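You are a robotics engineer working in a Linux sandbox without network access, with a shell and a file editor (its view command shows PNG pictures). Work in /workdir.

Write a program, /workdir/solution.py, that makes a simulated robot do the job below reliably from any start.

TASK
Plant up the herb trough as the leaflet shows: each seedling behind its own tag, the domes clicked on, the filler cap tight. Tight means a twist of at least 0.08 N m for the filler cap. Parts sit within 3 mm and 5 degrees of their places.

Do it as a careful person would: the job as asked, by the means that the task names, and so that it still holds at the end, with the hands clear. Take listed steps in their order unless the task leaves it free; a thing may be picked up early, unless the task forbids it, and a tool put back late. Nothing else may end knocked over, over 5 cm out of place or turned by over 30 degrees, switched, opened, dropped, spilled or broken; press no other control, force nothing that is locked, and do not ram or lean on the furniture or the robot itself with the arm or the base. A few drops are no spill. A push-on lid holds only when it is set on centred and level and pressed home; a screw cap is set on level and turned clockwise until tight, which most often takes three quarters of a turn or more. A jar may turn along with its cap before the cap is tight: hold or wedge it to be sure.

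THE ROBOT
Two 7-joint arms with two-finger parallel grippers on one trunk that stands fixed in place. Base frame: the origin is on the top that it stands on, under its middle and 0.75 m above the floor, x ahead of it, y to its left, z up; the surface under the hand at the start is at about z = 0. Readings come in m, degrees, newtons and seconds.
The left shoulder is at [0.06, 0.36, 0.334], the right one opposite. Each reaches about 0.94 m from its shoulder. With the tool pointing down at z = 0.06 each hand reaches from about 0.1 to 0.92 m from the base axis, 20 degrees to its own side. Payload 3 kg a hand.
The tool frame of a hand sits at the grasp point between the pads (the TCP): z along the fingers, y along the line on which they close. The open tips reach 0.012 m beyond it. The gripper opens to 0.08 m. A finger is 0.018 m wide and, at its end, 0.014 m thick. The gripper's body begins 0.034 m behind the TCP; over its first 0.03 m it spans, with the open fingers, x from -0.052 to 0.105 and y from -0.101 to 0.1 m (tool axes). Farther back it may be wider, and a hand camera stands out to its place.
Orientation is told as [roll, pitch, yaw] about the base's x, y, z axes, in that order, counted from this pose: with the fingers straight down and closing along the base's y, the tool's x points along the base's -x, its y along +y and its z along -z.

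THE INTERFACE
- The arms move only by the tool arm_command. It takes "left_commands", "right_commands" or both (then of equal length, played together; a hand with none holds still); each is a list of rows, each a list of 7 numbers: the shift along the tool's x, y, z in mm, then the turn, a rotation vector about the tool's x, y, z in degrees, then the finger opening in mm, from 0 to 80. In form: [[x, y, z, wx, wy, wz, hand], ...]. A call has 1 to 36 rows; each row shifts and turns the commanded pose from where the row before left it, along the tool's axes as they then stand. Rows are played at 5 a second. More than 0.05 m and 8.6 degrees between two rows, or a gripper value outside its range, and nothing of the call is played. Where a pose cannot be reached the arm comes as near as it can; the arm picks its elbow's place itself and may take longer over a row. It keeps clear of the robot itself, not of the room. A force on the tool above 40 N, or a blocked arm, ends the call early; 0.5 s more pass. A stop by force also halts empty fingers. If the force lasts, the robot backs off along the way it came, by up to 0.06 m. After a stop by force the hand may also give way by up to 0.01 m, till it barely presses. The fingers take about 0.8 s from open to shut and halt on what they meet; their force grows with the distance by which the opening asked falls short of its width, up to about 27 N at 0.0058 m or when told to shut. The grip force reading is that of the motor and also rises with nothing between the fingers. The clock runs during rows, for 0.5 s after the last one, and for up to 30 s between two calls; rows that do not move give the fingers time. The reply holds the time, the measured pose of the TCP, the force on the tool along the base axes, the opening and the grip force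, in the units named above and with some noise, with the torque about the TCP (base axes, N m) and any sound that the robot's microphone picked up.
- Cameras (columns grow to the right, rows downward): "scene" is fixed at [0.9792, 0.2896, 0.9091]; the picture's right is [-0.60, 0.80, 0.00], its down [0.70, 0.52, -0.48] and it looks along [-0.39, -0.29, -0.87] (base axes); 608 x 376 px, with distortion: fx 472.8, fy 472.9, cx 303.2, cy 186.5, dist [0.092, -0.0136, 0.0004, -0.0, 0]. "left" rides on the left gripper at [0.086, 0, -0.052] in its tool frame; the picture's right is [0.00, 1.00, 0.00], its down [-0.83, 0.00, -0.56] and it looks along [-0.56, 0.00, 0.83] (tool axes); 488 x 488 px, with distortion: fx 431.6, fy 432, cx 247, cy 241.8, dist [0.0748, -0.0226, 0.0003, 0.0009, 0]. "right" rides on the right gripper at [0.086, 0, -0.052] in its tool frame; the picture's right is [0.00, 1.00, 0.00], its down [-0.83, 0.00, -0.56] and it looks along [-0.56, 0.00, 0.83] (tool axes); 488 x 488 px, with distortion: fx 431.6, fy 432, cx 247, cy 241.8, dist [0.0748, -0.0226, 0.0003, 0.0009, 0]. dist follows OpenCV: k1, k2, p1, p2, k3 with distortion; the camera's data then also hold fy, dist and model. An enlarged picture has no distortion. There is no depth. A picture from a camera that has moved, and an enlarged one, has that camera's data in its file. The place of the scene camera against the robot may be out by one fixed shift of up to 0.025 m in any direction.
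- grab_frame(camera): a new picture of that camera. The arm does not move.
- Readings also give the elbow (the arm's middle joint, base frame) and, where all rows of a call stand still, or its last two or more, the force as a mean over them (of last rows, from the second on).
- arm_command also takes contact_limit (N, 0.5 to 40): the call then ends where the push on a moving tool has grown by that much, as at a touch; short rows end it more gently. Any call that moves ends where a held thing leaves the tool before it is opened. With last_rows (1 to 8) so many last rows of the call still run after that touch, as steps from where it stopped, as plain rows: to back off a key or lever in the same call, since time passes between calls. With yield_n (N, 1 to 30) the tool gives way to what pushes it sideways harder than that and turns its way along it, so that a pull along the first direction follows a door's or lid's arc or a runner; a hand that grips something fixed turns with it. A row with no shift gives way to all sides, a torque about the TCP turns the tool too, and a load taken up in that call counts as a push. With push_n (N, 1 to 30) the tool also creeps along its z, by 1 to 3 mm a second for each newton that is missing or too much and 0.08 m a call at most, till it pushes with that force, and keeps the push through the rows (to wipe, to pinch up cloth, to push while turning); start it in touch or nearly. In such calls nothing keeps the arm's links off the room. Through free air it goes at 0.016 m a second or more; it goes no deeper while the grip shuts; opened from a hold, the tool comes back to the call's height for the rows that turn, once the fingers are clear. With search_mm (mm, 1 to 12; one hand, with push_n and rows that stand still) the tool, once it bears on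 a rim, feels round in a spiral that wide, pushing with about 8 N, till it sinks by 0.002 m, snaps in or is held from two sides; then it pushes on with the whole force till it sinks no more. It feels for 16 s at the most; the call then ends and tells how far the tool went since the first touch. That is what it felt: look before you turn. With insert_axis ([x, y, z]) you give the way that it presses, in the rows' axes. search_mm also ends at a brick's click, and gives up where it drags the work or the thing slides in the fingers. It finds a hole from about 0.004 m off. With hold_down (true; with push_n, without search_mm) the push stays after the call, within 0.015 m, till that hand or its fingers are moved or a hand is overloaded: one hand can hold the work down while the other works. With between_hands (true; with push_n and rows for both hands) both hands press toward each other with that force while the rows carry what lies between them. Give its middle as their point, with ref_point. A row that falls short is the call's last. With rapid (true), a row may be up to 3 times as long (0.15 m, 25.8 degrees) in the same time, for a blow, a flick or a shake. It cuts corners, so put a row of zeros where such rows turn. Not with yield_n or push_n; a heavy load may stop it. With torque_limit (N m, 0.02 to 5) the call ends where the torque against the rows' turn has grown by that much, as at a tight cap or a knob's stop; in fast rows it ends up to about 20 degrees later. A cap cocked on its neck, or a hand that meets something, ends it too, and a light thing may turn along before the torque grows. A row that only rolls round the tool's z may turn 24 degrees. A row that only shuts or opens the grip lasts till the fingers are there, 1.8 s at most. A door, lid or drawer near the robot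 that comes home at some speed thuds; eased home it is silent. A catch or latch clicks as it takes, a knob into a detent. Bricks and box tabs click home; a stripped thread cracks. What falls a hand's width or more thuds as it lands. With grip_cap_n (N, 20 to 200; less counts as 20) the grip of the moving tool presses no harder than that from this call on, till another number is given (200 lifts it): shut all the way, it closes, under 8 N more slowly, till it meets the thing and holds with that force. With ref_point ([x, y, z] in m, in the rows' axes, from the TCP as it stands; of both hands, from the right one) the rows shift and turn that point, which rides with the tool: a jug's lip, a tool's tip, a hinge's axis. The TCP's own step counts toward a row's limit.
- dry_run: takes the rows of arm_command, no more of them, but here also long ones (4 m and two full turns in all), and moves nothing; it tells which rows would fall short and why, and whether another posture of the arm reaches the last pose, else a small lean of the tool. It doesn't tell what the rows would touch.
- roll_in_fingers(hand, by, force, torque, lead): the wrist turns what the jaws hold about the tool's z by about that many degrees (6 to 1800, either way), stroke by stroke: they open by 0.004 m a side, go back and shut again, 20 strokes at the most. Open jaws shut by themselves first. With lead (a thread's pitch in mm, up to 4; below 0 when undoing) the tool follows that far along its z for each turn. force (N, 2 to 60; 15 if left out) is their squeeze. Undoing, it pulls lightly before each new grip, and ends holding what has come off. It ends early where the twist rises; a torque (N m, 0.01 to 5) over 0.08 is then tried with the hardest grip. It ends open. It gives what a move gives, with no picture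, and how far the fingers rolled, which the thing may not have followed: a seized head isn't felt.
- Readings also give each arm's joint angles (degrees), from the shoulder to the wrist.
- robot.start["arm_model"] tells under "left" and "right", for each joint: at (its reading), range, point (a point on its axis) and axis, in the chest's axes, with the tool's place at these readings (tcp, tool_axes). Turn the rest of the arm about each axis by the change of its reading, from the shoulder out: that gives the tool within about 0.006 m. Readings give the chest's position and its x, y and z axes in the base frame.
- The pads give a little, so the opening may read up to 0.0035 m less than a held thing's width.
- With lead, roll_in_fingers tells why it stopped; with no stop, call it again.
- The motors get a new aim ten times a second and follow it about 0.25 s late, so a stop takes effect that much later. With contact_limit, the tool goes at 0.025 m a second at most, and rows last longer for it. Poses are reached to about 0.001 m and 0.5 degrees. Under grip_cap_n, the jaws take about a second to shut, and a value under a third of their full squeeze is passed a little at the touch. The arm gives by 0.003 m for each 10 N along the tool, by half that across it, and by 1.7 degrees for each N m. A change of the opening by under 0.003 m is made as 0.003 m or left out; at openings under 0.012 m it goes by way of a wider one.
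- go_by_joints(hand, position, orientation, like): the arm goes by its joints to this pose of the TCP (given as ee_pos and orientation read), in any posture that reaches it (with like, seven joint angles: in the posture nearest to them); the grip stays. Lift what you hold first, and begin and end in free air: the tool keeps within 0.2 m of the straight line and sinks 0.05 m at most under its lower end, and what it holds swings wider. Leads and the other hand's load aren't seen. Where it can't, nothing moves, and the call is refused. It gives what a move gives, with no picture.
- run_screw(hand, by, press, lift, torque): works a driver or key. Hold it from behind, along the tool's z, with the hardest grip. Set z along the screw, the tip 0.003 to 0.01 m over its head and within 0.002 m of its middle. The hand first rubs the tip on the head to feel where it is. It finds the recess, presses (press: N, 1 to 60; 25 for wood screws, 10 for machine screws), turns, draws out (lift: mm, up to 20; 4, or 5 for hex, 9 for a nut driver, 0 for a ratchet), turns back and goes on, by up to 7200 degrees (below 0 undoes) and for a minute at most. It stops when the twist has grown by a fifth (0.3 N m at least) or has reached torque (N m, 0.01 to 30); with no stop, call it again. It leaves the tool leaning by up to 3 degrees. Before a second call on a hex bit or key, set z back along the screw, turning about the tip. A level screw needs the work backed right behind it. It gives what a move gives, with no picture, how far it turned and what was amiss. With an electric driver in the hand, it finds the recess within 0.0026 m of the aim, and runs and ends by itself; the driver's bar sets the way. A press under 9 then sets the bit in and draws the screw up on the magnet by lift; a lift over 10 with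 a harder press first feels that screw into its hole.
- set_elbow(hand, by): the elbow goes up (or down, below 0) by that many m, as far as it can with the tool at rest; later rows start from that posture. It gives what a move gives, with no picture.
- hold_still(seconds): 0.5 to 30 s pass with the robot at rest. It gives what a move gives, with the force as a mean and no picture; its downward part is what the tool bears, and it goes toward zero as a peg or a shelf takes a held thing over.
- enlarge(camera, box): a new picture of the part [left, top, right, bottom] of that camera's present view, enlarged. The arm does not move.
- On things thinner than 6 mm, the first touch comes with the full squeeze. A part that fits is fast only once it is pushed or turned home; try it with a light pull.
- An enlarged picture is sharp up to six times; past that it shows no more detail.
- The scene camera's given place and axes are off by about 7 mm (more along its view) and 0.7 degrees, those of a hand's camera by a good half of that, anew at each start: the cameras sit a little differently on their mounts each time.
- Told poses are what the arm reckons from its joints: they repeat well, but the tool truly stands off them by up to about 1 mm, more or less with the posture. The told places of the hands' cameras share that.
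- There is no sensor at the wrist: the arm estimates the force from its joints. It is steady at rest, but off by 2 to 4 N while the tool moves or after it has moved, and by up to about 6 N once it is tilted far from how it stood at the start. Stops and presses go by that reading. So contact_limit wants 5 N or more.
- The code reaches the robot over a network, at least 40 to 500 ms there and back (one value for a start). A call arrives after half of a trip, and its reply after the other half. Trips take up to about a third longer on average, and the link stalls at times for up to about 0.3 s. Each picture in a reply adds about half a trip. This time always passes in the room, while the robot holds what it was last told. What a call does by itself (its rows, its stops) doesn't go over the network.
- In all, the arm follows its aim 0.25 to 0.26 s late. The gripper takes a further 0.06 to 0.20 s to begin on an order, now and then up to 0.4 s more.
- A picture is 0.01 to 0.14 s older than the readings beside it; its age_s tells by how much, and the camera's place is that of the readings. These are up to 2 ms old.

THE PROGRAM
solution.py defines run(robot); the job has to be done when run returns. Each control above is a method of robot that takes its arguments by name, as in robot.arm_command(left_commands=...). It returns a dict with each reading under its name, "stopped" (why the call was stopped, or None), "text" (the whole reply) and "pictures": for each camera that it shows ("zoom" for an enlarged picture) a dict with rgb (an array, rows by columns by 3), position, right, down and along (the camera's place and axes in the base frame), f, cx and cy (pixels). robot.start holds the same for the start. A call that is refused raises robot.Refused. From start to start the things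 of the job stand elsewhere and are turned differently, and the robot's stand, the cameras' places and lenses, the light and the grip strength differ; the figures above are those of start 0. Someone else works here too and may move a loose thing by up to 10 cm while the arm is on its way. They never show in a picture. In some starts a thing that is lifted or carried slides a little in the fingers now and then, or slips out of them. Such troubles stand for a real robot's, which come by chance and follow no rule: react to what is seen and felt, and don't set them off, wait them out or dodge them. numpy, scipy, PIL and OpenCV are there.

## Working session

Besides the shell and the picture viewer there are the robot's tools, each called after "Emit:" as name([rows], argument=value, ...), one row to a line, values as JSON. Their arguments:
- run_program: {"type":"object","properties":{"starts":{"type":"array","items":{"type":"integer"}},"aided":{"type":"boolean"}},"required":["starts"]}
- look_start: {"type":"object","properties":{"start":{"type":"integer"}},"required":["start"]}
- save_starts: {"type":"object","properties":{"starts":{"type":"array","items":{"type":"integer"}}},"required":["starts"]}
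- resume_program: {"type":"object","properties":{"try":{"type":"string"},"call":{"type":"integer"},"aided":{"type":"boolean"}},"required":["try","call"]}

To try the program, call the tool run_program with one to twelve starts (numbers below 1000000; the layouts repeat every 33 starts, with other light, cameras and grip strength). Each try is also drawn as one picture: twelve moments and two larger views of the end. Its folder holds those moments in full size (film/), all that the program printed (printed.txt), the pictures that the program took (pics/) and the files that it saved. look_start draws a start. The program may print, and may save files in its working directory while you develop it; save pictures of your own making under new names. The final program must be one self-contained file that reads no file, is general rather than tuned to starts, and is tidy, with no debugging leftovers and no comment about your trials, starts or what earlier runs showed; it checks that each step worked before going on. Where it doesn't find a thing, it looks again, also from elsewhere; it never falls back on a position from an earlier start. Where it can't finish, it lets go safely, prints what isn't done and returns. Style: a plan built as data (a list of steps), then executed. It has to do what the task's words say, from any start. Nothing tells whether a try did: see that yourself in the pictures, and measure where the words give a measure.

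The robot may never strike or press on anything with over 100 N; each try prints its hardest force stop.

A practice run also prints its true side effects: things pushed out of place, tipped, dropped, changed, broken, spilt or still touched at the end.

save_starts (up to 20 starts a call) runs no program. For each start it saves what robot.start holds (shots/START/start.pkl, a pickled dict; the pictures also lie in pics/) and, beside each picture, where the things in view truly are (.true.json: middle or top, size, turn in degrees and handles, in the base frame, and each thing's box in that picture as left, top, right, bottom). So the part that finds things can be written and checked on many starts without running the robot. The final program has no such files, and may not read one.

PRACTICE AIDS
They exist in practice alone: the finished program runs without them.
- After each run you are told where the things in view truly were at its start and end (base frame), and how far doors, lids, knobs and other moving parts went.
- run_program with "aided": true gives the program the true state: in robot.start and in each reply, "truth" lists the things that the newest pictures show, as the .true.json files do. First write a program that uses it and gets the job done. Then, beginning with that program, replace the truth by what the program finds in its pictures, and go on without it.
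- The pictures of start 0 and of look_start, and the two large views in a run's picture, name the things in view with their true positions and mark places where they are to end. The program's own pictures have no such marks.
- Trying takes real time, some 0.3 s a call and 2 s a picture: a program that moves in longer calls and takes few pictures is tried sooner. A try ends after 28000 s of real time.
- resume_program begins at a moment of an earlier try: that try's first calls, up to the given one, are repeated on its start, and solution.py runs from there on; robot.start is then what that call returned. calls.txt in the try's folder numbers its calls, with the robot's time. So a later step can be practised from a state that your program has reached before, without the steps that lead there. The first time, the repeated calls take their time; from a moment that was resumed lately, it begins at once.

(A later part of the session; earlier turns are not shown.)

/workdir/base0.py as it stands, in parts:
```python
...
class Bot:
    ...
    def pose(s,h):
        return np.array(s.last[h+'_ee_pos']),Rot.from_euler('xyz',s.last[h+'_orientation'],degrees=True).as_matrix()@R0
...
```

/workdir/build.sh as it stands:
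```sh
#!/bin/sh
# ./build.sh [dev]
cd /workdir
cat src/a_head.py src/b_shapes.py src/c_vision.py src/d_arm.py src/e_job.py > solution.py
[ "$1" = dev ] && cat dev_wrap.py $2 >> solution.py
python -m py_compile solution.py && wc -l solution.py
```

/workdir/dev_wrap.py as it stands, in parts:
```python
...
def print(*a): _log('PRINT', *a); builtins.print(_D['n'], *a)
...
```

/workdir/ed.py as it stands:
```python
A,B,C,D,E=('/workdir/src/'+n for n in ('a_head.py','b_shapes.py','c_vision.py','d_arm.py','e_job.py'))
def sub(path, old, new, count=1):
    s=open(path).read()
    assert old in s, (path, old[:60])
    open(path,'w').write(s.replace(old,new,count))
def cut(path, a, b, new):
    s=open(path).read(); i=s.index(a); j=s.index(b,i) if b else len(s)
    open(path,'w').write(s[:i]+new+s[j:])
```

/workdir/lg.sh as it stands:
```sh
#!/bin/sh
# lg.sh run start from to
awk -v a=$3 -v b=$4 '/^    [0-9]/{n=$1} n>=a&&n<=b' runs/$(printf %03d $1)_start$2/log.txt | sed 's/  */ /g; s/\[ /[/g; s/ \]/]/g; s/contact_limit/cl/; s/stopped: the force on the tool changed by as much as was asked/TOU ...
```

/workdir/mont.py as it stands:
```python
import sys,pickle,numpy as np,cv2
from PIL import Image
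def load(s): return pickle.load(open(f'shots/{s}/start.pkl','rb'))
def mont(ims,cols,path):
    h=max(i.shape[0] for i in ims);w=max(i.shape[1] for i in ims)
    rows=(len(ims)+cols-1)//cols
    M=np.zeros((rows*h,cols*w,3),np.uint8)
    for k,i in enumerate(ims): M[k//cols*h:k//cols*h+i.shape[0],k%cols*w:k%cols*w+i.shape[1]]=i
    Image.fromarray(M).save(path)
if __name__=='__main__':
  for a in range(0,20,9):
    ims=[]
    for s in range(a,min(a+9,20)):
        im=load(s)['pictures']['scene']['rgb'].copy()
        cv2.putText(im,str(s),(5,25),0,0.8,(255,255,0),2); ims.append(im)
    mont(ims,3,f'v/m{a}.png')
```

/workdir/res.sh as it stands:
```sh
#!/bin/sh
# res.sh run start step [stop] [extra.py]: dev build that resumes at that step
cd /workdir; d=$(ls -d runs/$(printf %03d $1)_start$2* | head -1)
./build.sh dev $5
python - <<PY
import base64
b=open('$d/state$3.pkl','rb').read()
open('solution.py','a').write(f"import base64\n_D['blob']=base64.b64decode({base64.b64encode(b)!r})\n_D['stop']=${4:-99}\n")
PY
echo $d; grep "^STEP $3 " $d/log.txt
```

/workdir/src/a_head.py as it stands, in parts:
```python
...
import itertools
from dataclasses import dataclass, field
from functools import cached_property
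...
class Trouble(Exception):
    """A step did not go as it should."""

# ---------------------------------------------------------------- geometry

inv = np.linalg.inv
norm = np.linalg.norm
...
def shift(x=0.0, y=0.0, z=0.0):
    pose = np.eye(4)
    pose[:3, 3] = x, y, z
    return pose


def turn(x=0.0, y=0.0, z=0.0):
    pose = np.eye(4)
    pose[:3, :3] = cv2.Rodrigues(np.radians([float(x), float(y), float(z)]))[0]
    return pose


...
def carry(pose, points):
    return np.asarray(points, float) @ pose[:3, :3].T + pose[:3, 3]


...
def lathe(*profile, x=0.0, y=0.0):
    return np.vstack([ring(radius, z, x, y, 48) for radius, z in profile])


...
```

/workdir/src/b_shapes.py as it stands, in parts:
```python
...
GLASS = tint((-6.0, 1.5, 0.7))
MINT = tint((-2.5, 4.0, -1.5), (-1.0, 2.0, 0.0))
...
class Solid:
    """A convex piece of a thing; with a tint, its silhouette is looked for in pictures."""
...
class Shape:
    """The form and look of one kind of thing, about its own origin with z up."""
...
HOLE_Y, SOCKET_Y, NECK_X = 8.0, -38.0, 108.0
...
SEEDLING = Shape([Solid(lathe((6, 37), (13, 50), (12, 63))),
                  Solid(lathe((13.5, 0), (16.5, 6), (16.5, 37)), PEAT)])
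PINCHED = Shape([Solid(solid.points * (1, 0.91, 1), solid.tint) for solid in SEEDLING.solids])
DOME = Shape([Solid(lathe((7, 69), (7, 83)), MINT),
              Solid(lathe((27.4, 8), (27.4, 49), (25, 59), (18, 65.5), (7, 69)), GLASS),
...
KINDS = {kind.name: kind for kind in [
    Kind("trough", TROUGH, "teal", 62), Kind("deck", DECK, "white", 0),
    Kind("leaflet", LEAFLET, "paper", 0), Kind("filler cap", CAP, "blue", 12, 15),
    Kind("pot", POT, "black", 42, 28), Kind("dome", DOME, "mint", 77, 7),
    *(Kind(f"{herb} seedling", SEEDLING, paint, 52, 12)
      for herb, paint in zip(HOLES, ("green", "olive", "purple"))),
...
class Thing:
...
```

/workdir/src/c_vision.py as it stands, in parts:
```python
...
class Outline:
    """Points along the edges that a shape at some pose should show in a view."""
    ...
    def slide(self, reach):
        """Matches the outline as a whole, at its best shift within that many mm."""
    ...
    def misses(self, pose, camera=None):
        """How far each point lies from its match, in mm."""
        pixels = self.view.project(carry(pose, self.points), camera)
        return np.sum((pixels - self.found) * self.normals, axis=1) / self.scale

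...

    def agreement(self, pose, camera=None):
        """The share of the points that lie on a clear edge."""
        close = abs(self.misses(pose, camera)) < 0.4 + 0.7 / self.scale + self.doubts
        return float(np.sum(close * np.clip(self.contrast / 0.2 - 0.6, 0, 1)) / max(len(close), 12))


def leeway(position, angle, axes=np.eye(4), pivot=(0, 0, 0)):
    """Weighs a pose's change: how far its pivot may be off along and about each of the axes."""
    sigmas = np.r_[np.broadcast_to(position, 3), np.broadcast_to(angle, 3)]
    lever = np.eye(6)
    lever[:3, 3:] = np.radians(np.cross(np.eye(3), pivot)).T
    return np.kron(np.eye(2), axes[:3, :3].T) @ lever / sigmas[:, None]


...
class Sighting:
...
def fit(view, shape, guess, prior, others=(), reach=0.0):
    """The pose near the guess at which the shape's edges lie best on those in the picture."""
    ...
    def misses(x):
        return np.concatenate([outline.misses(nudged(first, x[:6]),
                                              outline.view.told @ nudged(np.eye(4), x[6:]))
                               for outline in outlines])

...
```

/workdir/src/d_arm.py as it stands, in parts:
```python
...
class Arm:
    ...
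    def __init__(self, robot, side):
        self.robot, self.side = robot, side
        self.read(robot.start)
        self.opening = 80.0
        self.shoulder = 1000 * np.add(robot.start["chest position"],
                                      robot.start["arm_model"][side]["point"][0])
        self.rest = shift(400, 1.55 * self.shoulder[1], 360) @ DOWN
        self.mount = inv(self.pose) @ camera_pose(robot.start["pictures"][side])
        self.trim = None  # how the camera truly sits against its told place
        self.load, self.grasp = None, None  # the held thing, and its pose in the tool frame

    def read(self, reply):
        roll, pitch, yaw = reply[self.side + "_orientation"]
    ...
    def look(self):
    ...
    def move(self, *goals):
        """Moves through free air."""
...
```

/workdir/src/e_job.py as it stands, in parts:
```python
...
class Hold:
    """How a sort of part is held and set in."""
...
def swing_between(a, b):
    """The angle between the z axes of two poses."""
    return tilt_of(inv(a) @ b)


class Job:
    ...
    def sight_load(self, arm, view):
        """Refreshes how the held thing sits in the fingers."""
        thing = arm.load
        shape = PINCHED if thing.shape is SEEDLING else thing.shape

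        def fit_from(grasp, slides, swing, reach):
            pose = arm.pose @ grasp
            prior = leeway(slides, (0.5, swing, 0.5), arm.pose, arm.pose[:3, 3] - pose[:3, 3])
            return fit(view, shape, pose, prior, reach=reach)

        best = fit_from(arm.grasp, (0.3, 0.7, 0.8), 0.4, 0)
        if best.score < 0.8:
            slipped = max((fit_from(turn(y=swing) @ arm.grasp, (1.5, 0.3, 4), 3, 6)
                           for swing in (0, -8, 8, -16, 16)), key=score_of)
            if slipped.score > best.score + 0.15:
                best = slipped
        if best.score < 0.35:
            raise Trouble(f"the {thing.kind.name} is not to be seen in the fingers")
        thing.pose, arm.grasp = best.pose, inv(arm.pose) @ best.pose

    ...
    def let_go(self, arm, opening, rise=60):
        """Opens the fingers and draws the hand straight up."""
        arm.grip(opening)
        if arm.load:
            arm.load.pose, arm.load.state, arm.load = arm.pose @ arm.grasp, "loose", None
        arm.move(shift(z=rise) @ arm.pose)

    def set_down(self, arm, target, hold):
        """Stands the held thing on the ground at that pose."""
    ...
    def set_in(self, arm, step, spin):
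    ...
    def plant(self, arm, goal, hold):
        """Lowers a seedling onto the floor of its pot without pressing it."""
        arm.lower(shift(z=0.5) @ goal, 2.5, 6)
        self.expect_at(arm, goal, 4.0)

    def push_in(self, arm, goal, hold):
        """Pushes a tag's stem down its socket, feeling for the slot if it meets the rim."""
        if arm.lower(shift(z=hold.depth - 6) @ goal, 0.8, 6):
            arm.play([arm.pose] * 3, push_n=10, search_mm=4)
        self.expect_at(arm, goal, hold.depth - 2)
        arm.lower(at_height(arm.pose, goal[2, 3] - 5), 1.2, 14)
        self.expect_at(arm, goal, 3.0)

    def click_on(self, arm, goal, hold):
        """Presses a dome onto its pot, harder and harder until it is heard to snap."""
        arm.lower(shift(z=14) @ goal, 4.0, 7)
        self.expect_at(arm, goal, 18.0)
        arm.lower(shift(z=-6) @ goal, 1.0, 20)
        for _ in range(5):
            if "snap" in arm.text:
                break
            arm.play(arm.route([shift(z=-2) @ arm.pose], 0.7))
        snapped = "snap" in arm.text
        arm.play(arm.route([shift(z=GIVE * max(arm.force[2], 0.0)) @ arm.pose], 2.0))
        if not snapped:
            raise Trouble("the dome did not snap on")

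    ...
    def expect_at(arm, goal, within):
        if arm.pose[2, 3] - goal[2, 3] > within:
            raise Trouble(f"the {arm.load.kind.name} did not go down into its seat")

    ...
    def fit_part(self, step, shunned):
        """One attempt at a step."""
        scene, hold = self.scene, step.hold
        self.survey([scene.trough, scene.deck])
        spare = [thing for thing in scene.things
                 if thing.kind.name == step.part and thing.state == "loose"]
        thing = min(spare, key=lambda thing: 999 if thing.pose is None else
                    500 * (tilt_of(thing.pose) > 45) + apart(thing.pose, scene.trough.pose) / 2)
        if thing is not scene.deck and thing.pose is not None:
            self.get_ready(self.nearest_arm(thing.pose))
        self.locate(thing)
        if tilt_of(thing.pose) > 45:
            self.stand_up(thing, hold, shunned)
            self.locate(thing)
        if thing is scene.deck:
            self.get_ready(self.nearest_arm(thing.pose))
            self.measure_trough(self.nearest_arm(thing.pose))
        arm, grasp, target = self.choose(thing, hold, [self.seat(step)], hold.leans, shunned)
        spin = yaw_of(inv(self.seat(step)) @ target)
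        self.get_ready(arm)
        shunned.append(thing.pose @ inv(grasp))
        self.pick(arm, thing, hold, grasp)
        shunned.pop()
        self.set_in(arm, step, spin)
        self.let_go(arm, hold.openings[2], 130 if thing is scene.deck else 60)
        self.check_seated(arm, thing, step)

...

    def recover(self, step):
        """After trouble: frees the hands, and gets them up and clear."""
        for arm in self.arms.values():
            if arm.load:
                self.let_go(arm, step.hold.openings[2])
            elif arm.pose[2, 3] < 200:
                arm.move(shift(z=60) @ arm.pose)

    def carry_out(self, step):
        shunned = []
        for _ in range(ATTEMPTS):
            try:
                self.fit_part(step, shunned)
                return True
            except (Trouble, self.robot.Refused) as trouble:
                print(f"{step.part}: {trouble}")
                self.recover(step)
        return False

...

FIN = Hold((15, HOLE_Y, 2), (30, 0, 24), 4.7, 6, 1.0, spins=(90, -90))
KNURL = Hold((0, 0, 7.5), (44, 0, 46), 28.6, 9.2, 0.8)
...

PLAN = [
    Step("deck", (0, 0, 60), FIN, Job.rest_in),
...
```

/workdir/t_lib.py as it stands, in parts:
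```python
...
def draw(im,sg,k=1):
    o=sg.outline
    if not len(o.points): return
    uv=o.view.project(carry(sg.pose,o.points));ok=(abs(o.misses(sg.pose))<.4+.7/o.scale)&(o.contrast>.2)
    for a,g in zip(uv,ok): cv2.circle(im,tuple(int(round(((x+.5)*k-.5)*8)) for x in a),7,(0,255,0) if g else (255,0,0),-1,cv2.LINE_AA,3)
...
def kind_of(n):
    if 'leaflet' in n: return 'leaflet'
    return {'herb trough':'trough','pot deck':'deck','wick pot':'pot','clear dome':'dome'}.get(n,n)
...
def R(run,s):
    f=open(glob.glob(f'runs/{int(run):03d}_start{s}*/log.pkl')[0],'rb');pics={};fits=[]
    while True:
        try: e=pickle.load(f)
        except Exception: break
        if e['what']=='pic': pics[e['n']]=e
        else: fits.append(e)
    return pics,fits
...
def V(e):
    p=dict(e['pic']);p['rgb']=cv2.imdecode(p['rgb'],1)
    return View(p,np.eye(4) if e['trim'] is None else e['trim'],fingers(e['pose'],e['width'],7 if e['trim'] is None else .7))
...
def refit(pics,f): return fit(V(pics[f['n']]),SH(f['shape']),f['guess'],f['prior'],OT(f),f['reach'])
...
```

```bash
cd /workdir && python - <<'EOF'
from ed import *
cut(B,'DOME = Shape(','RACK =','''DOME = Shape([Solid(lathe((6.7, 69.7), (6.7, 83)), MINT),
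              Solid(lathe((25.5, 8), (27.3, 49), (24.8, 59), (18, 65.5), (6.7, 69.7)), GLASS),
              Solid(lathe((27.3, 0), (27.8, 1), (27.8, 8)), GLASS)])
''')
cut(C,'    def agreement(','def leeway','''    def agreement(self, pose, camera=None):
        """The share of the outline that lies on a clear edge, with all its sides counted alike."""
        close = abs(self.misses(pose, camera)) < 0.4 + 0.7 / self.scale + self.doubts
        sides = np.round(np.arctan2(*self.normals.T) * 4 / np.pi).astype(int) % 8
        shares = 1 / (np.bincount(sides)[sides] + len(sides) / 10)
        return float(np.average(close * np.clip(self.contrast / 0.2 - 0.6, 0, 1), weights=shares))


''')
cut(E,'        def fit_from(grasp','        if best.score < 0.35','''        def fit_from(pose, slides, swing):
            pivot = arm.pose[:3, 3] - pose[:3, 3]
            return fit(view, shape, pose, leeway(slides, (0.5, swing, 0.5), arm.pose, pivot))

        best = fit_from(arm.pose @ arm.grasp, (0.3, 0.7, 0.8), 0.4)
        if best.score < 0.85:
            slips = [shift(z=-drop) @ arm.pose @ turn(y=swing) @ arm.grasp
                     for drop in (-3, 0, 3, 6, 9) for swing in (0, -4, 4, -9, 9, -15, 15)]
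            slips.sort(key=lambda pose: Outline(view, shape, pose, ()).slide(1.5))
            slipped = max((fit_from(pose, (0.5, 0.5, 2), 2) for pose in slips[-3:]), key=score_of)
            if slipped.score > best.score + 0.1 + swing_between(slipped.pose, best.pose) / 100:
                best = slipped
''')
cut(E,'FIN = Hold','PLAN = [','''FIN = Hold((15, HOLE_Y, 2), (30, 0, 24), 4.7, 6, 0.8, spins=(90, -90))
KNURL = Hold((0, 0, 4.5), (44, 0, 46), 28.6, 9.2, 0.8)
COLLAR = Hold((0, 0, 44), (66, 0, 56), 47.8, 38.5, 1.5, leans=(0, -15, 15, -30, 30, -45, 45))
PLUG = Hold((0, 0, 28.5), (50, 29.5, 41), 30, 26.5, 1.2)
PLATE = Hold((0, 0, 24), (20, 0, 12), 2.4, 17, 0.7, spins=(0, 180))
KNOB = Hold((0, 0, 71.5), (34, 0, 30), 12.8, 52, 0.9)

''')
sub(E,'''1.2, 14)
        self.expect_at(arm, goal, 3.0)''','''1.2, 14)
        self.expect_at(arm, goal, 8.0)''')
sub(E,'self.expect_at(arm, goal, 4.0)','self.expect_at(arm, goal, 8.0)')
EOF
cat >> t_lib.py <<'EOF'
exec(open('src/d_arm.py').read()+open('src/e_job.py').read())
def held_test(run,s,quiet=False):
    pics,fits=R(run,s);seen=set();out=[];arm=None
    for f in fits:
        if f['ctx']=='sight_load' and f['n'] not in seen:
            seen.add(f['n']);e=pics[f['n']];nm=[t for t in e['things'] if t[3]=='held'][0][0]
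            if arm is None or arm.load.kind.name!=nm or f['n']-last>6: arm=types.SimpleNamespace(grasp=inv(e['pose'])@f['guess'],load=Thing(KINDS[nm],KINDS[nm].shape))
            arm.pose=e['pose'];arm.width=e['width'];last=f['n'];v=V(e)
            try: Job.sight_load(None,arm,v)
            except Trouble as t: out.append((f['n'],nm,None,0,None));continue
            c=carry(arm.load.pose,arm.load.shape.middle);q=[t for t in e['truth'] if kind_of(t['name'])==nm]
            err=min([c-np.array(t['centre'])*1000 for t in q],key=norm) if q else np.zeros(3)
            sg=fit(v,PINCHED if arm.load.shape is SEEDLING else arm.load.shape,arm.load.pose,leeway(.01,.01))
            out.append((f['n'],nm,err,sg.score,sg))
    return out
EOF
python - <<'EOF'
from t_lib import *
print(*[f"{n} {nm[-4:]} {e.round(1)} {sc:.2f};" for n,nm,e,sc,_ in held_test(21,5)])
EOF
./build.sh dev
```

```text
176 ling [0.8 0.2 1.1] 1.00; 179 ling [-0.7  0.2  1.3] 1.00; 181 ling [-0.6 -0.3  0.8] 0.99; 200 ling [-0.1 -0.1 -2.9] 1.00; 202 ling [-0.3 -1.  -3.9] 1.00; 204 ling [-0.6 -0.4 -3.6] 0.94; 206 ling [-0.4 -0.4 -3.9] 1.00; 224 ling [-0.3 -0.4  1.6] 0.94; 226 ling [-0.5  0.2  2.2] 1.00; 228 ling [-0.2  0.1  1.4] 0.98; 246  tag [-0.4  1.3  0. ] 1.00; 249  tag [ 0.6  1.6 -0.2] 0.96; 251  tag [ 0.   1.4 -0.2] 1.00; 269  tag [-0.5  1.4  0.4] 1.00; 271  tag [ 0.7  1.5 -0. ] 0.97; 273  tag [ 0.5  1.4 -0.7] 1.00; 291  tag [ 0.   1.2 -0.3] 0.98; 293  tag [ 0.6  1.3 -0. ] 0.99; 295  tag [ 0.3  1.5 -0.1] 0.94; 297  tag [-0.2  1.8 -0.1] 0.98; 299  tag [ 0.   2.  -0.1] 0.98; 347 dome [ 0.4  0.3 -0.1] 0.89; 349 dome [ 1.2  1.3 -0.6] 0.79; 351 dome [0.8 0.4 0.3] 0.88; 353 dome [ 0.4  1.1 -0.1] 0.89;
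1448 solution.py
```

```bash
cd /workdir && python - <<'EOF'
from ed import *
sub(E,'''        self.set_in(arm, step, spin)
''','''        for tries_left in (2, 1, 0):
            try:
                self.set_in(arm, step, spin)
                break
            except Stuck as trouble:
                print(f"{step.part}: {trouble}")
                if not tries_left:
                    raise
                arm.move(shift(z=step.hold.depth + 10) @ arm.pose)
''')
sub(A,'''

# ---------------------------------------------------------------- geometry''','''

class Stuck(Trouble):
    """A part did not go into its seat, and is still held."""


# ---------------------------------------------------------------- geometry''')
sub(E,'raise Trouble("the dome did not snap on")','raise Stuck("the dome did not snap on")')
sub(E,'raise Trouble(f"the {arm.load.kind.name} did not go down','raise Stuck(f"the {arm.load.kind.name} did not go down')
cut(E,'    def recover(','    def carry_out','''    def recover(self, step):
        """After trouble: puts back what is held, and gets the hands up and clear."""
        for arm in self.arms.values():
            with suppress(Trouble, self.robot.Refused):
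                if arm.pose[2, 3] < 200:
                    arm.move(shift(z=50) @ arm.pose)
                if arm.load:
                    self.sight_load(arm, arm.look())
                    self.set_down(arm, arm.origin, step.hold)
            with suppress(Trouble, self.robot.Refused):
                if arm.load:
                    self.let_go(arm, step.hold.openings[0])

''')
sub(A,'from dataclasses','from contextlib import suppress\nfrom dataclasses')
sub(D,'        self.load, self.grasp = None, None  # the held thing, and its pose in the tool frame\n','        self.load, self.grasp = None, None  # the held thing, and its pose in the tool frame\n        self.origin = None  # where it was taken from\n')
sub(E,'''        shape = PINCHED if thing.shape is SEEDLING else thing.shape
''','''        shape = PINCHED if thing.shape is SEEDLING else thing.shape
        if arm.width < 1:
            raise Trouble(f"the {thing.kind.name} has slipped out of the fingers")
''')
EOF
./build.sh dev
```

```text
1469 solution.py
```

Emit:
run_program(starts=[0,4,9,13,21,22,2,8], aided=true)

```text
start 0: the program ran to its end; ended at 406 s after 167 calls; force stops 0; side effects: none; picture: runs/022_start0/film.png
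truly, at the start (base frame, m): herb trough middle [0.539, -0.067, 0.031], turned 71.0 degrees; pot deck middle [0.489, -0.516, 0.023], turned -174.0 degrees; wick pot middle [0.653, -0.286, 0.032], turned -9.0 degrees; basil seedling middle [0.562, 0.247, 0.036], turned 86.0 degrees; basil tag middle [0.648, 0.326, 0.025], turned 86.0 degrees; wick pot middle [0.522, -0.346, 0.032], turned 83.0 degrees; chive seedling middle [0.568, 0.332, 0.038], turned 86.0 degrees; chive tag middle [0.636, 0.156, 0.025], turned 86.0 degrees; red kale seedling middle [0.556, 0.162, 0.035], turned 86.0 degrees; red kale tag middle [0.642, 0.241, 0.025], turned 86.0 degrees; filler cap middle [0.53, -0.277, 0.013], turned 83.0 degrees; clear dome middle [0.44, 0.157, 0.034], turned 160.0 degrees; clear dome middle [0.467, 0.254, 0.047], turned 86.0 degrees; clear dome middle [0.474, 0.339, 0.047], turned 86.0 degrees; parts tray middle [0.552, 0.248, 0.012], turned 86.0 degrees; parts tray middle [0.517, -0.382, 0.007], turned 83.0 degrees
truly, at the end (base frame, m): herb trough middle [0.539, -0.067, 0.031], turned 71.0 degrees; pot deck middle [0.538, -0.068, 0.067], turned 71.0 degrees; wick pot middle [0.501, -0.151, 0.048], turned -15.0 degrees; basil seedling middle [0.562, 0.247, 0.036], turned 86.0 degrees; basil tag middle [0.648, 0.326, 0.025], turned 86.0 degrees; wick pot middle [0.524, -0.085, 0.048], turned 154.0 degrees; chive seedling middle [0.568, 0.332, 0.038], turned 86.0 degrees; chive tag middle [0.636, 0.156, 0.025], turned 86.0 degrees; wick pot middle [0.546, -0.019, 0.048], turned -35.0 degrees; red kale seedling middle [0.556, 0.162, 0.035], turned 86.0 degrees; red kale tag middle [0.642, 0.241, 0.025], turned 86.0 degrees; filler cap middle [0.566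, 0.037, 0.069], turned -80.0 degrees; clear dome middle [0.44, 0.157, 0.034], turned 160.0 degrees; clear dome middle [0.467, 0.254, 0.047], turned 86.0 degrees; clear dome middle [0.474, 0.339, 0.047], turned 86.0 degrees; orange walking shorts middle [0.31, 0.623, 0.028], its own corners (two of the hem, then the upper outer ends) [[0.274, 0.648, 0.001], [0.276, 0.554, 0.001], [0.261, 0.542, 0.044], [0.247, 0.669, 0.011]], the middle of its top edge [0.295, 0.541, 0.051], 22% lying open
154 basil seedling: the deck is not where it was
160 basil seedling: the deck is not where it was
166 basil seedling: the deck is not where it was
167 Not done: basil seedling, chive seedling, red kale seedling, basil tag, chive tag, red kale tag, dome, dome, dome

start 4: the program ran to its end; ended at 849 s after 375 calls; force stops 0; side effects: none; picture: runs/022_start4/film.png
truly, at the start (base frame, m): herb trough middle [0.514, -0.045, 0.031], turned 88.0 degrees; pot deck middle [0.514, -0.406, 0.025], turned 178.0 degrees; wick pot middle [0.667, -0.04, 0.027], turned -71.0 degrees; basil seedling middle [0.531, 0.282, 0.036], turned 88.0 degrees; basil tag middle [0.614, 0.365, 0.025], turned 88.0 degrees; wick pot middle [0.517, -0.3, 0.032], turned 88.0 degrees; chive seedling middle [0.534, 0.367, 0.038], turned 88.0 degrees; chive tag middle [0.609, 0.195, 0.025], turned 88.0 degrees; wick pot middle [0.402, -0.295, 0.032], turned -42.0 degrees; red kale seedling middle [0.529, 0.197, 0.035], turned 88.0 degrees; red kale tag middle [0.611, 0.28, 0.025], turned 88.0 degrees; filler cap middle [0.52, -0.231, 0.013], turned 88.0 degrees; clear dome middle [0.43, 0.18, 0.034], turned -78.0 degrees; clear dome middle [0.436, 0.285, 0.047], turned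 88.0 degrees; clear dome middle [0.439, 0.37, 0.047], turned 88.0 degrees; parts tray middle [0.521, 0.283, 0.012], turned 88.0 degrees
truly, at the end (base frame, m): herb trough middle [0.514, -0.045, 0.031], turned 88.0 degrees; pot deck middle [0.515, -0.046, 0.067], turned 88.0 degrees; wick pot middle [0.503, -0.136, 0.048], turned -48.0 degrees; basil seedling middle [0.503, -0.135, 0.079], turned 51.0 degrees; basil tag middle [0.549, -0.138, 0.07], turned 88.0 degrees; wick pot middle [0.506, -0.066, 0.048], turned 116.0 degrees; chive seedling middle [0.506, -0.066, 0.081], turned 138.0 degrees; chive tag middle [0.552, -0.068, 0.07], turned 88.0 degrees; wick pot middle [0.508, 0.004, 0.048], turned 13.0 degrees; red kale seedling middle [0.509, 0.004, 0.078], turned 80.0 degrees; red kale tag middle [0.554, 0.002, 0.07], turned 88.0 degrees; filler cap middle [0.511, 0.062, 0.069], turned -85.0 degrees; clear dome middle [0.457, 0.187, 0.034], turned 11.0 degrees; clear dome middle [0.503, -0.136, 0.105], turned 3.0 degrees; clear dome middle [0.506, -0.066, 0.105], turned -5.0 degrees; orange walking shorts middle [0.272, 0.651, 0.028], its own corners (two of the hem, then the upper outer ends) [[0.236, 0.676, 0.001], [0.241, 0.581, 0.001], [0.226, 0.569, 0.044], [0.208, 0.696, 0.011]], the middle of its top edge [0.261, 0.569, 0.051], 22% lying open
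256 chive tag: the chive tag did not go down into its seat
357 dome: the hand met something on its way to the dome
365 dome: the hand met something on its way to the dome
373 dome: the hand met something on its way to the dome
375 Not done: dome

start 9: the program ran to its end; ended at 945 s after 395 calls; force stops 0; side effects: none; picture: runs/022_start9/film.png
truly, at the start (base frame, m): herb trough middle [0.514, -0.024, 0.031], turned 96.0 degrees; pot deck middle [0.57, -0.474, 0.021], turned 2.0 degrees; wick pot middle [0.482, -0.378, 0.032], turned -89.0 degrees; basil seedling middle [0.52, 0.309, 0.036], turned 97.0 degrees; basil tag middle [0.59, 0.403, 0.025], turned 97.0 degrees; wick pot middle [0.522, -0.294, 0.032], turned 93.0 degrees; chive seedling middle [0.529, 0.384, 0.038], turned -114.0 degrees; chive tag middle [0.61, 0.234, 0.025], turned 97.0 degrees; wick pot middle [0.404, -0.301, 0.032], turned 76.0 degrees; red kale seedling middle [0.53, 0.224, 0.035], turned 97.0 degrees; red kale tag middle [0.6, 0.318, 0.025], turned 97.0 degrees; filler cap middle [0.519, -0.225, 0.013], turned 93.0 degrees; clear dome middle [0.436, 0.213, 0.047], turned 97.0 degrees; clear dome middle [0.426, 0.298, 0.047], turned 97.0 degrees; clear dome middle [0.403, 0.369, 0.033], turned -129.0 degrees; folded shorts middle [0.509, 0.696, 0.024], turned 92.0 degrees
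truly, at the end (base frame, m): herb trough middle [0.512, -0.023, 0.031], turned 97.0 degrees; pot deck middle [0.512, -0.022, 0.067], turned 97.0 degrees; wick pot middle [0.498, 0.026, 0.048], turned -28.0 degrees; basil seedling middle [0.516, -0.111, 0.079], turned 106.0 degrees; basil tag middle [0.562, -0.106, 0.07], turned 98.0 degrees; wick pot middle [0.516, -0.112, 0.048], turned 129.0 degrees; chive seedling middle [0.507, -0.044, 0.081], turned 176.0 degrees; chive tag middle [0.553, -0.037, 0.07], turned 98.0 degrees; wick pot middle [0.507, -0.044, 0.048], turned 149.0 degrees; red kale seedling middle [0.499, 0.026, 0.078], turned 159.0 degrees; red kale tag middle [0.544, 0.033, 0.07], turned 98.0 degrees; filler cap middle [0.49, 0.084, 0.069], turned -80.0 degrees; clear dome middle [0.516, -0.112, 0.105], turned 103.0 degrees; clear dome middle [0.507, -0.044, 0.105], turned 16.0 degrees; clear dome middle [0.498, 0.026, 0.105], turned 128.0 degrees; folded shorts middle [0.509, 0.696, 0.024], turned 92.0 degrees
395 All done.

start 13: the program ran to its end; ended at 211 s after 94 calls; force stops 0; side effects: none; picture: runs/022_start13/film.png
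truly, at the start (base frame, m): herb trough middle [0.551, -0.233, 0.031], turned 99.0 degrees; pot deck middle [0.54, -0.651, 0.025], turned -179.0 degrees; wick pot middle [0.665, -0.444, 0.032], turned 135.0 degrees; basil seedling middle [0.563, 0.082, 0.036], turned 88.0 degrees; basil tag middle [0.647, 0.163, 0.025], turned 88.0 degrees; wick pot middle [0.554, -0.509, 0.032], turned 88.0 degrees; chive seedling middle [0.567, 0.167, 0.038], turned 88.0 degrees; chive tag middle [0.639, -0.006, 0.025], turned 88.0 degrees; wick pot middle [0.438, -0.478, 0.032], turned 129.0 degrees; red kale seedling middle [0.559, -0.003, 0.035], turned 88.0 degrees; red kale tag middle [0.643, 0.078, 0.025], turned 88.0 degrees; filler cap middle [0.556, -0.44, 0.013], turned 88.0 degrees; clear dome middle [0.464, 0.001, 0.047], turned 88.0 degrees; clear dome middle [0.468, 0.086, 0.047], turned 88.0 degrees; clear dome middle [0.472, 0.171, 0.047], turned 88.0 degrees; parts tray middle [0.553, 0.082, 0.012], turned 88.0 degrees
truly, at the end (base frame, m): herb trough middle [0.551, -0.233, 0.031], turned 99.0 degrees; pot deck middle [0.551, -0.232, 0.067], turned 99.0 degrees; wick pot middle [0.666, -0.444, 0.032], turned 135.0 degrees; basil seedling middle [0.563, 0.082, 0.036], turned 88.0 degrees; basil tag middle [0.647, 0.163, 0.025], turned 88.0 degrees; wick pot middle [0.555, -0.509, 0.032], turned 88.0 degrees; chive seedling middle [0.567, 0.167, 0.038], turned 88.0 degrees; chive tag middle [0.639, -0.006, 0.025], turned 88.0 degrees; wick pot middle [0.439, -0.478, 0.032], turned 129.0 degrees; red kale seedling middle [0.559, -0.003, 0.035], turned 88.0 degrees; red kale tag middle [0.643, 0.078, 0.025], turned 88.0 degrees; filler cap middle [0.557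, -0.44, 0.013], turned 88.0 degrees; clear dome middle [0.464, 0.001, 0.047], turned 88.0 degrees; clear dome middle [0.468, 0.086, 0.047], turned 88.0 degrees; clear dome middle [0.472, 0.171, 0.047], turned 88.0 degrees; orange walking shorts middle [0.291, 0.445, 0.028], its own corners (two of the hem, then the upper outer ends) [[0.254, 0.469, 0.001], [0.259, 0.375, 0.001], [0.245, 0.362, 0.044], [0.227, 0.49, 0.011]], the middle of its top edge [0.279, 0.362, 0.051], 22% lying open
72 filler cap: the hand met something on its way to the filler cap
82 filler cap: the hand met something on its way to the filler cap
92 filler cap: the hand met something on its way to the filler cap
94 Not done: filler cap, pot, pot, pot, basil seedling, chive seedling, red kale seedling, basil tag, chive tag, red kale tag, dome, dome, dome

start 21: the program ran to its end; ended at 754 s after 381 calls; force stops 0; side effects: none; picture: runs/022_start21/film.png
truly, at the start (base frame, m): herb trough middle [0.513, -0.085, 0.031], turned 96.0 degrees; pot deck middle [0.46, -0.515, 0.024], turned 18.0 degrees; wick pot middle [0.651, -0.139, 0.027], turned -59.0 degrees; basil seedling middle [0.551, 0.232, 0.036], turned 90.0 degrees; basil tag middle [0.63, 0.317, 0.025], turned 90.0 degrees; wick pot middle [0.491, -0.355, 0.032], turned 84.0 degrees; chive seedling middle [0.55, 0.317, 0.038], turned 90.0 degrees; chive tag middle [0.631, 0.147, 0.025], turned 90.0 degrees; wick pot middle [0.209, -0.361, 0.027], turned 148.0 degrees; red kale seedling middle [0.551, 0.147, 0.035], turned 90.0 degrees; red kale tag middle [0.631, 0.232, 0.025], turned 90.0 degrees; filler cap middle [0.499, -0.287, 0.013], turned 84.0 degrees; clear dome middle [0.456, 0.146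, 0.047], turned 90.0 degrees; clear dome middle [0.456, 0.231, 0.047], turned 90.0 degrees; clear dome middle [0.455, 0.316, 0.047], turned 90.0 degrees; parts tray middle [0.541, 0.232, 0.012], turned 90.0 degrees
truly, at the end (base frame, m): herb trough middle [0.514, -0.086, 0.031], turned 96.0 degrees; pot deck middle [0.514, -0.085, 0.067], turned 96.0 degrees; wick pot middle [0.516, -0.175, 0.048], turned -25.0 degrees; basil seedling middle [0.515, -0.175, 0.079], turned 28.0 degrees; basil tag middle [0.562, -0.17, 0.07], turned 97.0 degrees; wick pot middle [0.509, -0.106, 0.048], turned 146.0 degrees; chive seedling middle [0.508, -0.106, 0.081], turned 135.0 degrees; chive tag middle [0.554, -0.1, 0.07], turned 96.0 degrees; wick pot middle [0.501, -0.037, 0.048], turned -103.0 degrees; red kale seedling middle [0.502, -0.037, 0.078], turned 36.0 degrees; red kale tag middle [0.547, -0.031, 0.07], turned 97.0 degrees; filler cap middle [0.495, 0.022, 0.069], turned -75.0 degrees; clear dome middle [0.516, -0.175, 0.105], turned 76.0 degrees; clear dome middle [0.509, -0.106, 0.105], turned 35.0 degrees; clear dome middle [0.501, -0.037, 0.105], turned 14.0 degrees; orange walking shorts middle [0.309, 0.612, 0.028], its own corners (two of the hem, then the upper outer ends) [[0.275, 0.639, 0.001], [0.273, 0.544, 0.001], [0.257, 0.533, 0.044], [0.248, 0.661, 0.011]], the middle of its top edge [0.291, 0.53, 0.051], 22% lying open
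381 All done.

start 22: the program ran to its end; ended at 1137 s after 469 calls; force stops 0; side effects: none; picture: runs/022_start22/film.png
truly, at the start (base frame, m): herb trough middle [0.525, -0.154, 0.031], turned 91.0 degrees; pot deck middle [0.409, -0.526, 0.025], turned -3.0 degrees; wick pot middle [0.638, -0.408, 0.032], turned 32.0 degrees; basil seedling middle [0.564, 0.151, 0.036], turned 91.0 degrees; basil tag middle [0.642, 0.238, 0.025], turned 91.0 degrees; wick pot middle [0.518, -0.436, 0.032], turned 84.0 degrees; chive seedling middle [0.549, 0.25, 0.038], turned 105.0 degrees; chive tag middle [0.646, 0.068, 0.025], turned 91.0 degrees; red kale seedling middle [0.566, 0.066, 0.035], turned 91.0 degrees; red kale tag middle [0.644, 0.153, 0.025], turned 91.0 degrees; filler cap middle [0.532, -0.359, 0.013], turned -117.0 degrees; clear dome middle [0.477, 0.051, 0.034], turned 166.0 degrees; clear dome middle [0.469, 0.149, 0.047], turned 91.0 degrees; clear dome middle [0.474, 0.251, 0.034], turned -9.0 degrees; parts tray middle [0.554, 0.151, 0.012], turned 91.0 degrees; folded shorts middle [0.569, 0.563, 0.024], turned 88.0 degrees
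truly, at the end (base frame, m): herb trough middle [0.525, -0.155, 0.031], turned 91.0 degrees; pot deck middle [0.525, -0.156, 0.067], turned 91.0 degrees; wick pot middle [0.518, -0.176, 0.048], turned 59.0 degrees; basil seedling middle [0.519, -0.246, 0.079], turned 9.0 degrees; basil tag middle [0.565, -0.245, 0.07], turned 91.0 degrees; wick pot middle [0.516, -0.106, 0.048], turned 121.0 degrees; chive seedling middle [0.518, -0.175, 0.081], turned -38.0 degrees; chive tag middle [0.563, -0.175, 0.07], turned 92.0 degrees; wick pot middle [0.519, -0.246, 0.048], turned -56.0 degrees; red kale seedling middle [0.516, -0.106, 0.078], turned 150.0 degrees; red kale tag middle [0.562, -0.105, 0.07], turned 90.0 degrees; filler cap middle [0.515, -0.048, 0.069], turned 72.0 degrees; clear dome middle [0.518, -0.176, 0.105], turned -134.0 degrees; clear dome middle [0.519, -0.246, 0.105], turned 53.0 degrees; clear dome middle [0.516, -0.106, 0.105], turned 81.0 degrees; orange walking shorts middle [0.293, 0.542, 0.028], its own corners (two of the hem, then the upper outer ends) [[0.257, 0.567, 0.001], [0.26, 0.473, 0.001], [0.245, 0.46, 0.044], [0.23, 0.588, 0.011]], the middle of its top edge [0.279, 0.459, 0.051], 22% lying open
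57 filler cap: the hand met something on its way to the filler cap
337 dome: the hand met something on its way to the dome
389 dome: the dome did not snap on
406 dome: the dome did not snap on
469 All done.

start 2: the program ran to its end; ended at 216 s after 81 calls; force stops 0; side effects: none; picture: runs/022_start2/film.png
truly, at the start (base frame, m): herb trough middle [0.494, -0.006, 0.031], turned 97.0 degrees; pot deck middle [0.473, -0.361, 0.024], turned -83.0 degrees; wick pot middle [0.68, -0.277, 0.032], turned -96.0 degrees; basil seedling middle [0.498, 0.3, 0.036], turned 93.0 degrees; basil tag middle [0.574, 0.388, 0.025], turned 93.0 degrees; wick pot middle [0.567, -0.268, 0.032], turned 97.0 degrees; chive seedling middle [0.494, 0.384, 0.038], turned 93.0 degrees; chive tag middle [0.582, 0.218, 0.025], turned 93.0 degrees; wick pot middle [0.372, -0.133, 0.027], turned -108.0 degrees; red kale seedling middle [0.502, 0.215, 0.035], turned 93.0 degrees; red kale tag middle [0.578, 0.303, 0.025], turned 93.0 degrees; filler cap middle [0.558, -0.199, 0.013], turned 97.0 degrees; clear dome middle [0.407, 0.21, 0.047], turned 93.0 degrees; clear dome middle [0.403, 0.295, 0.047], turned 93.0 degrees; clear dome middle [0.4, 0.38, 0.047], turned 93.0 degrees; parts tray middle [0.488, 0.299, 0.012], turned 93.0 degrees
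truly, at the end (base frame, m): herb trough middle [0.494, -0.006, 0.031], turned 97.0 degrees; pot deck middle [0.48, -0.205, 0.028], turned -4.0 degrees; wick pot middle [0.68, -0.277, 0.032], turned -96.0 degrees; basil seedling middle [0.498, 0.3, 0.036], turned 93.0 degrees; basil tag middle [0.574, 0.388, 0.025], turned 93.0 degrees; wick pot middle [0.567, -0.279, 0.032], turned 96.0 degrees; chive seedling middle [0.494, 0.384, 0.038], turned 93.0 degrees; chive tag middle [0.582, 0.218, 0.025], turned 93.0 degrees; wick pot middle [0.376, -0.114, 0.027], turned -120.0 degrees; red kale seedling middle [0.502, 0.215, 0.035], turned 93.0 degrees; red kale tag middle [0.578, 0.303, 0.025], turned 93.0 degrees; filler cap middle [0.557, -0.188, 0.013], turned 97.0 degrees; clear dome middle [0.407, 0.21, 0.047], turned 93.0 degrees; clear dome middle [0.403, 0.295, 0.047], turned 93.0 degrees; clear dome middle [0.4, 0.38, 0.047], turned 93.0 degrees; folded shorts middle [0.435, 0.703, 0.024], turned 98.0 degrees
55 deck: stopped in row 23 (right hand): the held thing left the tool; the commanded pose is now the measured one
67 deck: the deck is not where it was
80 deck: the deck is not where it was
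81 Not done: deck, filler cap, pot, pot, pot, basil seedling, chive seedling, red kale seedling, basil tag, chive tag, red kale tag, dome, dome, dome

start 8: the program ran to its end; ended at 749 s after 352 calls; force stops 0; side effects: none; picture: runs/022_start8/film.png
truly, at the start (base frame, m): herb trough middle [0.544, -0.035, 0.031], turned 80.0 degrees; pot deck middle [0.442, -0.47, 0.023], turned -162.0 degrees; wick pot middle [0.627, -0.305, 0.032], turned -111.0 degrees; basil seedling middle [0.566, 0.293, 0.036], turned 93.0 degrees; basil tag middle [0.642, 0.381, 0.025], turned 93.0 degrees; wick pot middle [0.532, -0.309, 0.032], turned 82.0 degrees; chive seedling middle [0.562, 0.378, 0.038], turned 93.0 degrees; chive tag middle [0.649, 0.211, 0.025], turned 93.0 degrees; wick pot middle [0.443, -0.296, 0.032], turned 82.0 degrees; red kale seedling middle [0.569, 0.208, 0.035], turned 93.0 degrees; red kale tag middle [0.646, 0.296, 0.025], turned 93.0 degrees; filler cap middle [0.542, -0.24, 0.013], turned 82.0 degrees; clear dome middle [0.475, 0.204, 0.047], turned 93.0 degrees; clear dome middle [0.471, 0.289, 0.047], turned 93.0 degrees; clear dome middle [0.467, 0.373, 0.047], turned 93.0 degrees; herb trough leaflet middle [0.231, -0.054, 0.133], turned 80.0 degrees
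truly, at the end (base frame, m): herb trough middle [0.544, -0.035, 0.031], turned 80.0 degrees; pot deck middle [0.544, -0.035, 0.067], turned 80.0 degrees; wick pot middle [0.544, 0.015, 0.048], turned -49.0 degrees; basil seedling middle [0.521, -0.123, 0.079], turned 54.0 degrees; basil tag middle [0.566, -0.13, 0.07], turned 80.0 degrees; wick pot middle [0.521, -0.123, 0.048], turned 103.0 degrees; chive seedling middle [0.532, -0.055, 0.081], turned 160.0 degrees; chive tag middle [0.578, -0.061, 0.07], turned 80.0 degrees; wick pot middle [0.533, -0.054, 0.048], turned 134.0 degrees; red kale seedling middle [0.545, 0.015, 0.078], turned 160.0 degrees; red kale tag middle [0.59, 0.008, 0.07], turned 80.0 degrees; filler cap middle [0.554, 0.073, 0.069], turned -105.0 degrees; clear dome middle [0.521, -0.123, 0.105], turned 82.0 degrees; clear dome middle [0.533, -0.054, 0.105], turned 15.0 degrees; clear dome middle [0.544, 0.015, 0.105], turned 14.0 degrees; orange walking shorts middle [0.29, 0.642, 0.028], its own corners (two of the hem, then the upper outer ends) [[0.254, 0.667, 0.001], [0.258, 0.573, 0.001], [0.244, 0.56, 0.044], [0.227, 0.688, 0.011]], the middle of its top edge [0.278, 0.56, 0.051], 22% lying open
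352 All done.
```

```bash
cd /workdir
./lg.sh 22 0 147 154 150 | awk '!/^ fit/||!s[$2$3]++' | cut -c1-120 | tail -9; echo; ./lg.sh 22 13 70 72 150 | awk '!/^ fit/||!s[$2$3]++'; ./lg.sh 22 13 90 92 150 | awk '!/^ fit/||!s[$2$3]++'; echo; ./lg.sh 22 2 50 57 150 | awk '!/^ fit/||!s[$2$3]++'| grep -v '^>'; python - <<'EOF'
from t_lib import *
ims=[]
for s,ns in ((13,(69,71,81,91)),(2,range(52,68)),(4,range(350,366))):
    pics,fits=R(22,s)
    for n in [n for n in ns if n in pics][:4 if s!=4 else 7]:
        im=cv2.resize(V(pics[n]).picture['rgb'],None,fx=.75,fy=.75,interpolation=cv2.INTER_AREA);fs=[f for f in fits if f['n']==n]
        if fs: draw(im,refit(pics,fs[-1]),.75)
        cv2.putText(im,f'{s}/{n}',(3,14),0,.5,(255,255,0),1);ims.append(im)
mont(ims,5,'v/a.png')
EOF
```

```text
 fit 150 deck 0.75 0.53 n174 [537.7 -72.9 63.8] y70.8 l[-0.2 0.1] d [-1. -5.1 3.] ERR [-0.3 -4.9 3.8] ty71 tt0
 151 l 33 [568.1 -35.6 201.6] [0.1 -0.1 -131.8] F [1.8 -1.8 0.1] w80.0 g0.1 
 fit 152 deck 0.66 0.60 n202 [536.9 -64.2 63.8] y70.7 l[0.1 -0.2] d [-1.8 3.6 3.] ERR [-1.1 3.7 3.8] ty71 tt0
 153 l 22 [527.9 -50.5 312.9] [-0.3 20. -57.1] F [1.3 -1.1 -0.7] w80.0 g0.0 
 fit 154 deck 0.84 0.69 n159 [534.4 -69.9 64.4] y70.9 l[-0. 0.3] d [-4.3 -2.1 3.6] ERR [-3.6 -1.9 4.4] ty71 tt0
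PRINT basil seedling: the deck is not where it was
> recover basil seedling(-90.0, 8.0, -12) t364 r511
> fit_part basil seedling(-90.0, 8.0, -12) t364 r511
> calibrate left t364 r511

 70 r 9 {'cl': 8} [557.3 -440.5 44.8] [0. -0.1 54.6] F [-0.4 0.5 -1.1] w43.7 g0.0 
 fit 71 filler cap 0.99 1.00 n137 [556.7 -439.8 4.4] y53.1 l[-0.1 0.3] d [0.3 -0. -0.6] ERR [0.8 0.2 -0.6] ty88 tt0
 72 r 6 {'cl': 8} [556.9 -440.6 23.8] [0.1 -0.1 54.6] F [-0.4 0.8 0.5] w43.5 g0.0 stopped in row 6 (right hand): the force on the tool changed by as m
PRINT filler cap: the hand met something on its way to the filler cap
> recover filler cap(108.0, 8.0, 1) t166 r229
 90 r 10 {'cl': 8} [555.5 -440.4 44.2] [-0.1 -0.1 55.7] F [-1. 0.6 -0.7] w43.7 g0.3 
 fit 91 filler cap 0.99 1.00 n137 [556.8 -439.6 4.] y55.5 l[-0.1 0.3] d [0.4 0.1 -1.] ERR [0.9 0.5 -1.] ty88 tt0
 92 r 6 {'cl': 8} [556.3 -439.9 23.9] [0. -0.1 55.7] F [0.4 0.4 -0.2] w43.7 g0.1 stopped in row 6 (right hand): the force on the tool changed by as mu
PRINT filler cap: the hand met something on its way to the filler cap
> recover filler cap(108.0, 8.0, 1) t206 r266

 50 r 7 {'cl': 8} [482.3 -374.7 32.4] [0. -2.1 7.3] F [1.2 -0.1 -0.9] w30.0 g0.1 
 51 r 3 [482.3 -374.7 32.5] [0. -2.1 7.3] F [1. 0.1 -0.5] w4.8 g33.1 
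 52 r 6 {'cl': 30} [482.5 -375. 54.7] [0. -2.1 7.4] F [0.4 -1.7 -2.8] w4.8 g33.4 
 53 r 3 [482.2 -374.9 77.7] [0. -2.1 7.3] F [1.6 -1.5 -2.] w4.8 g32.8 
 held 54 ERR [-0.5 0. 0.3] ty-83 tt2
 fit 54 deck 0.76 0.21 n183 [472.7 -360.8 63.2] y-82.8 l[0.1 -2.] d [-0.1 0.1 -0.1] ERR [-0.6 0.2 0.2] ty-83 tt2
 55 r 36 [482.9 -124.2 101.9] [-0.3 0.4 125.5] F [1.7 -1.6 -1.3] w0.0 g24.9 stopped in row 23 (right hand): the held thing left the tool; the commande
PRINT deck: stopped in row 23 (right hand): the held thing left the tool; the commanded pose is now the measured one
 56 r 4 [482.9 -124. 151.3] [-0.3 0.3 125.4] F [2.7 -0.5 -1.3] w0.0 g24.5 
 held 57 ERR [-5. 65.9 116.7] ty-4 tt4
```

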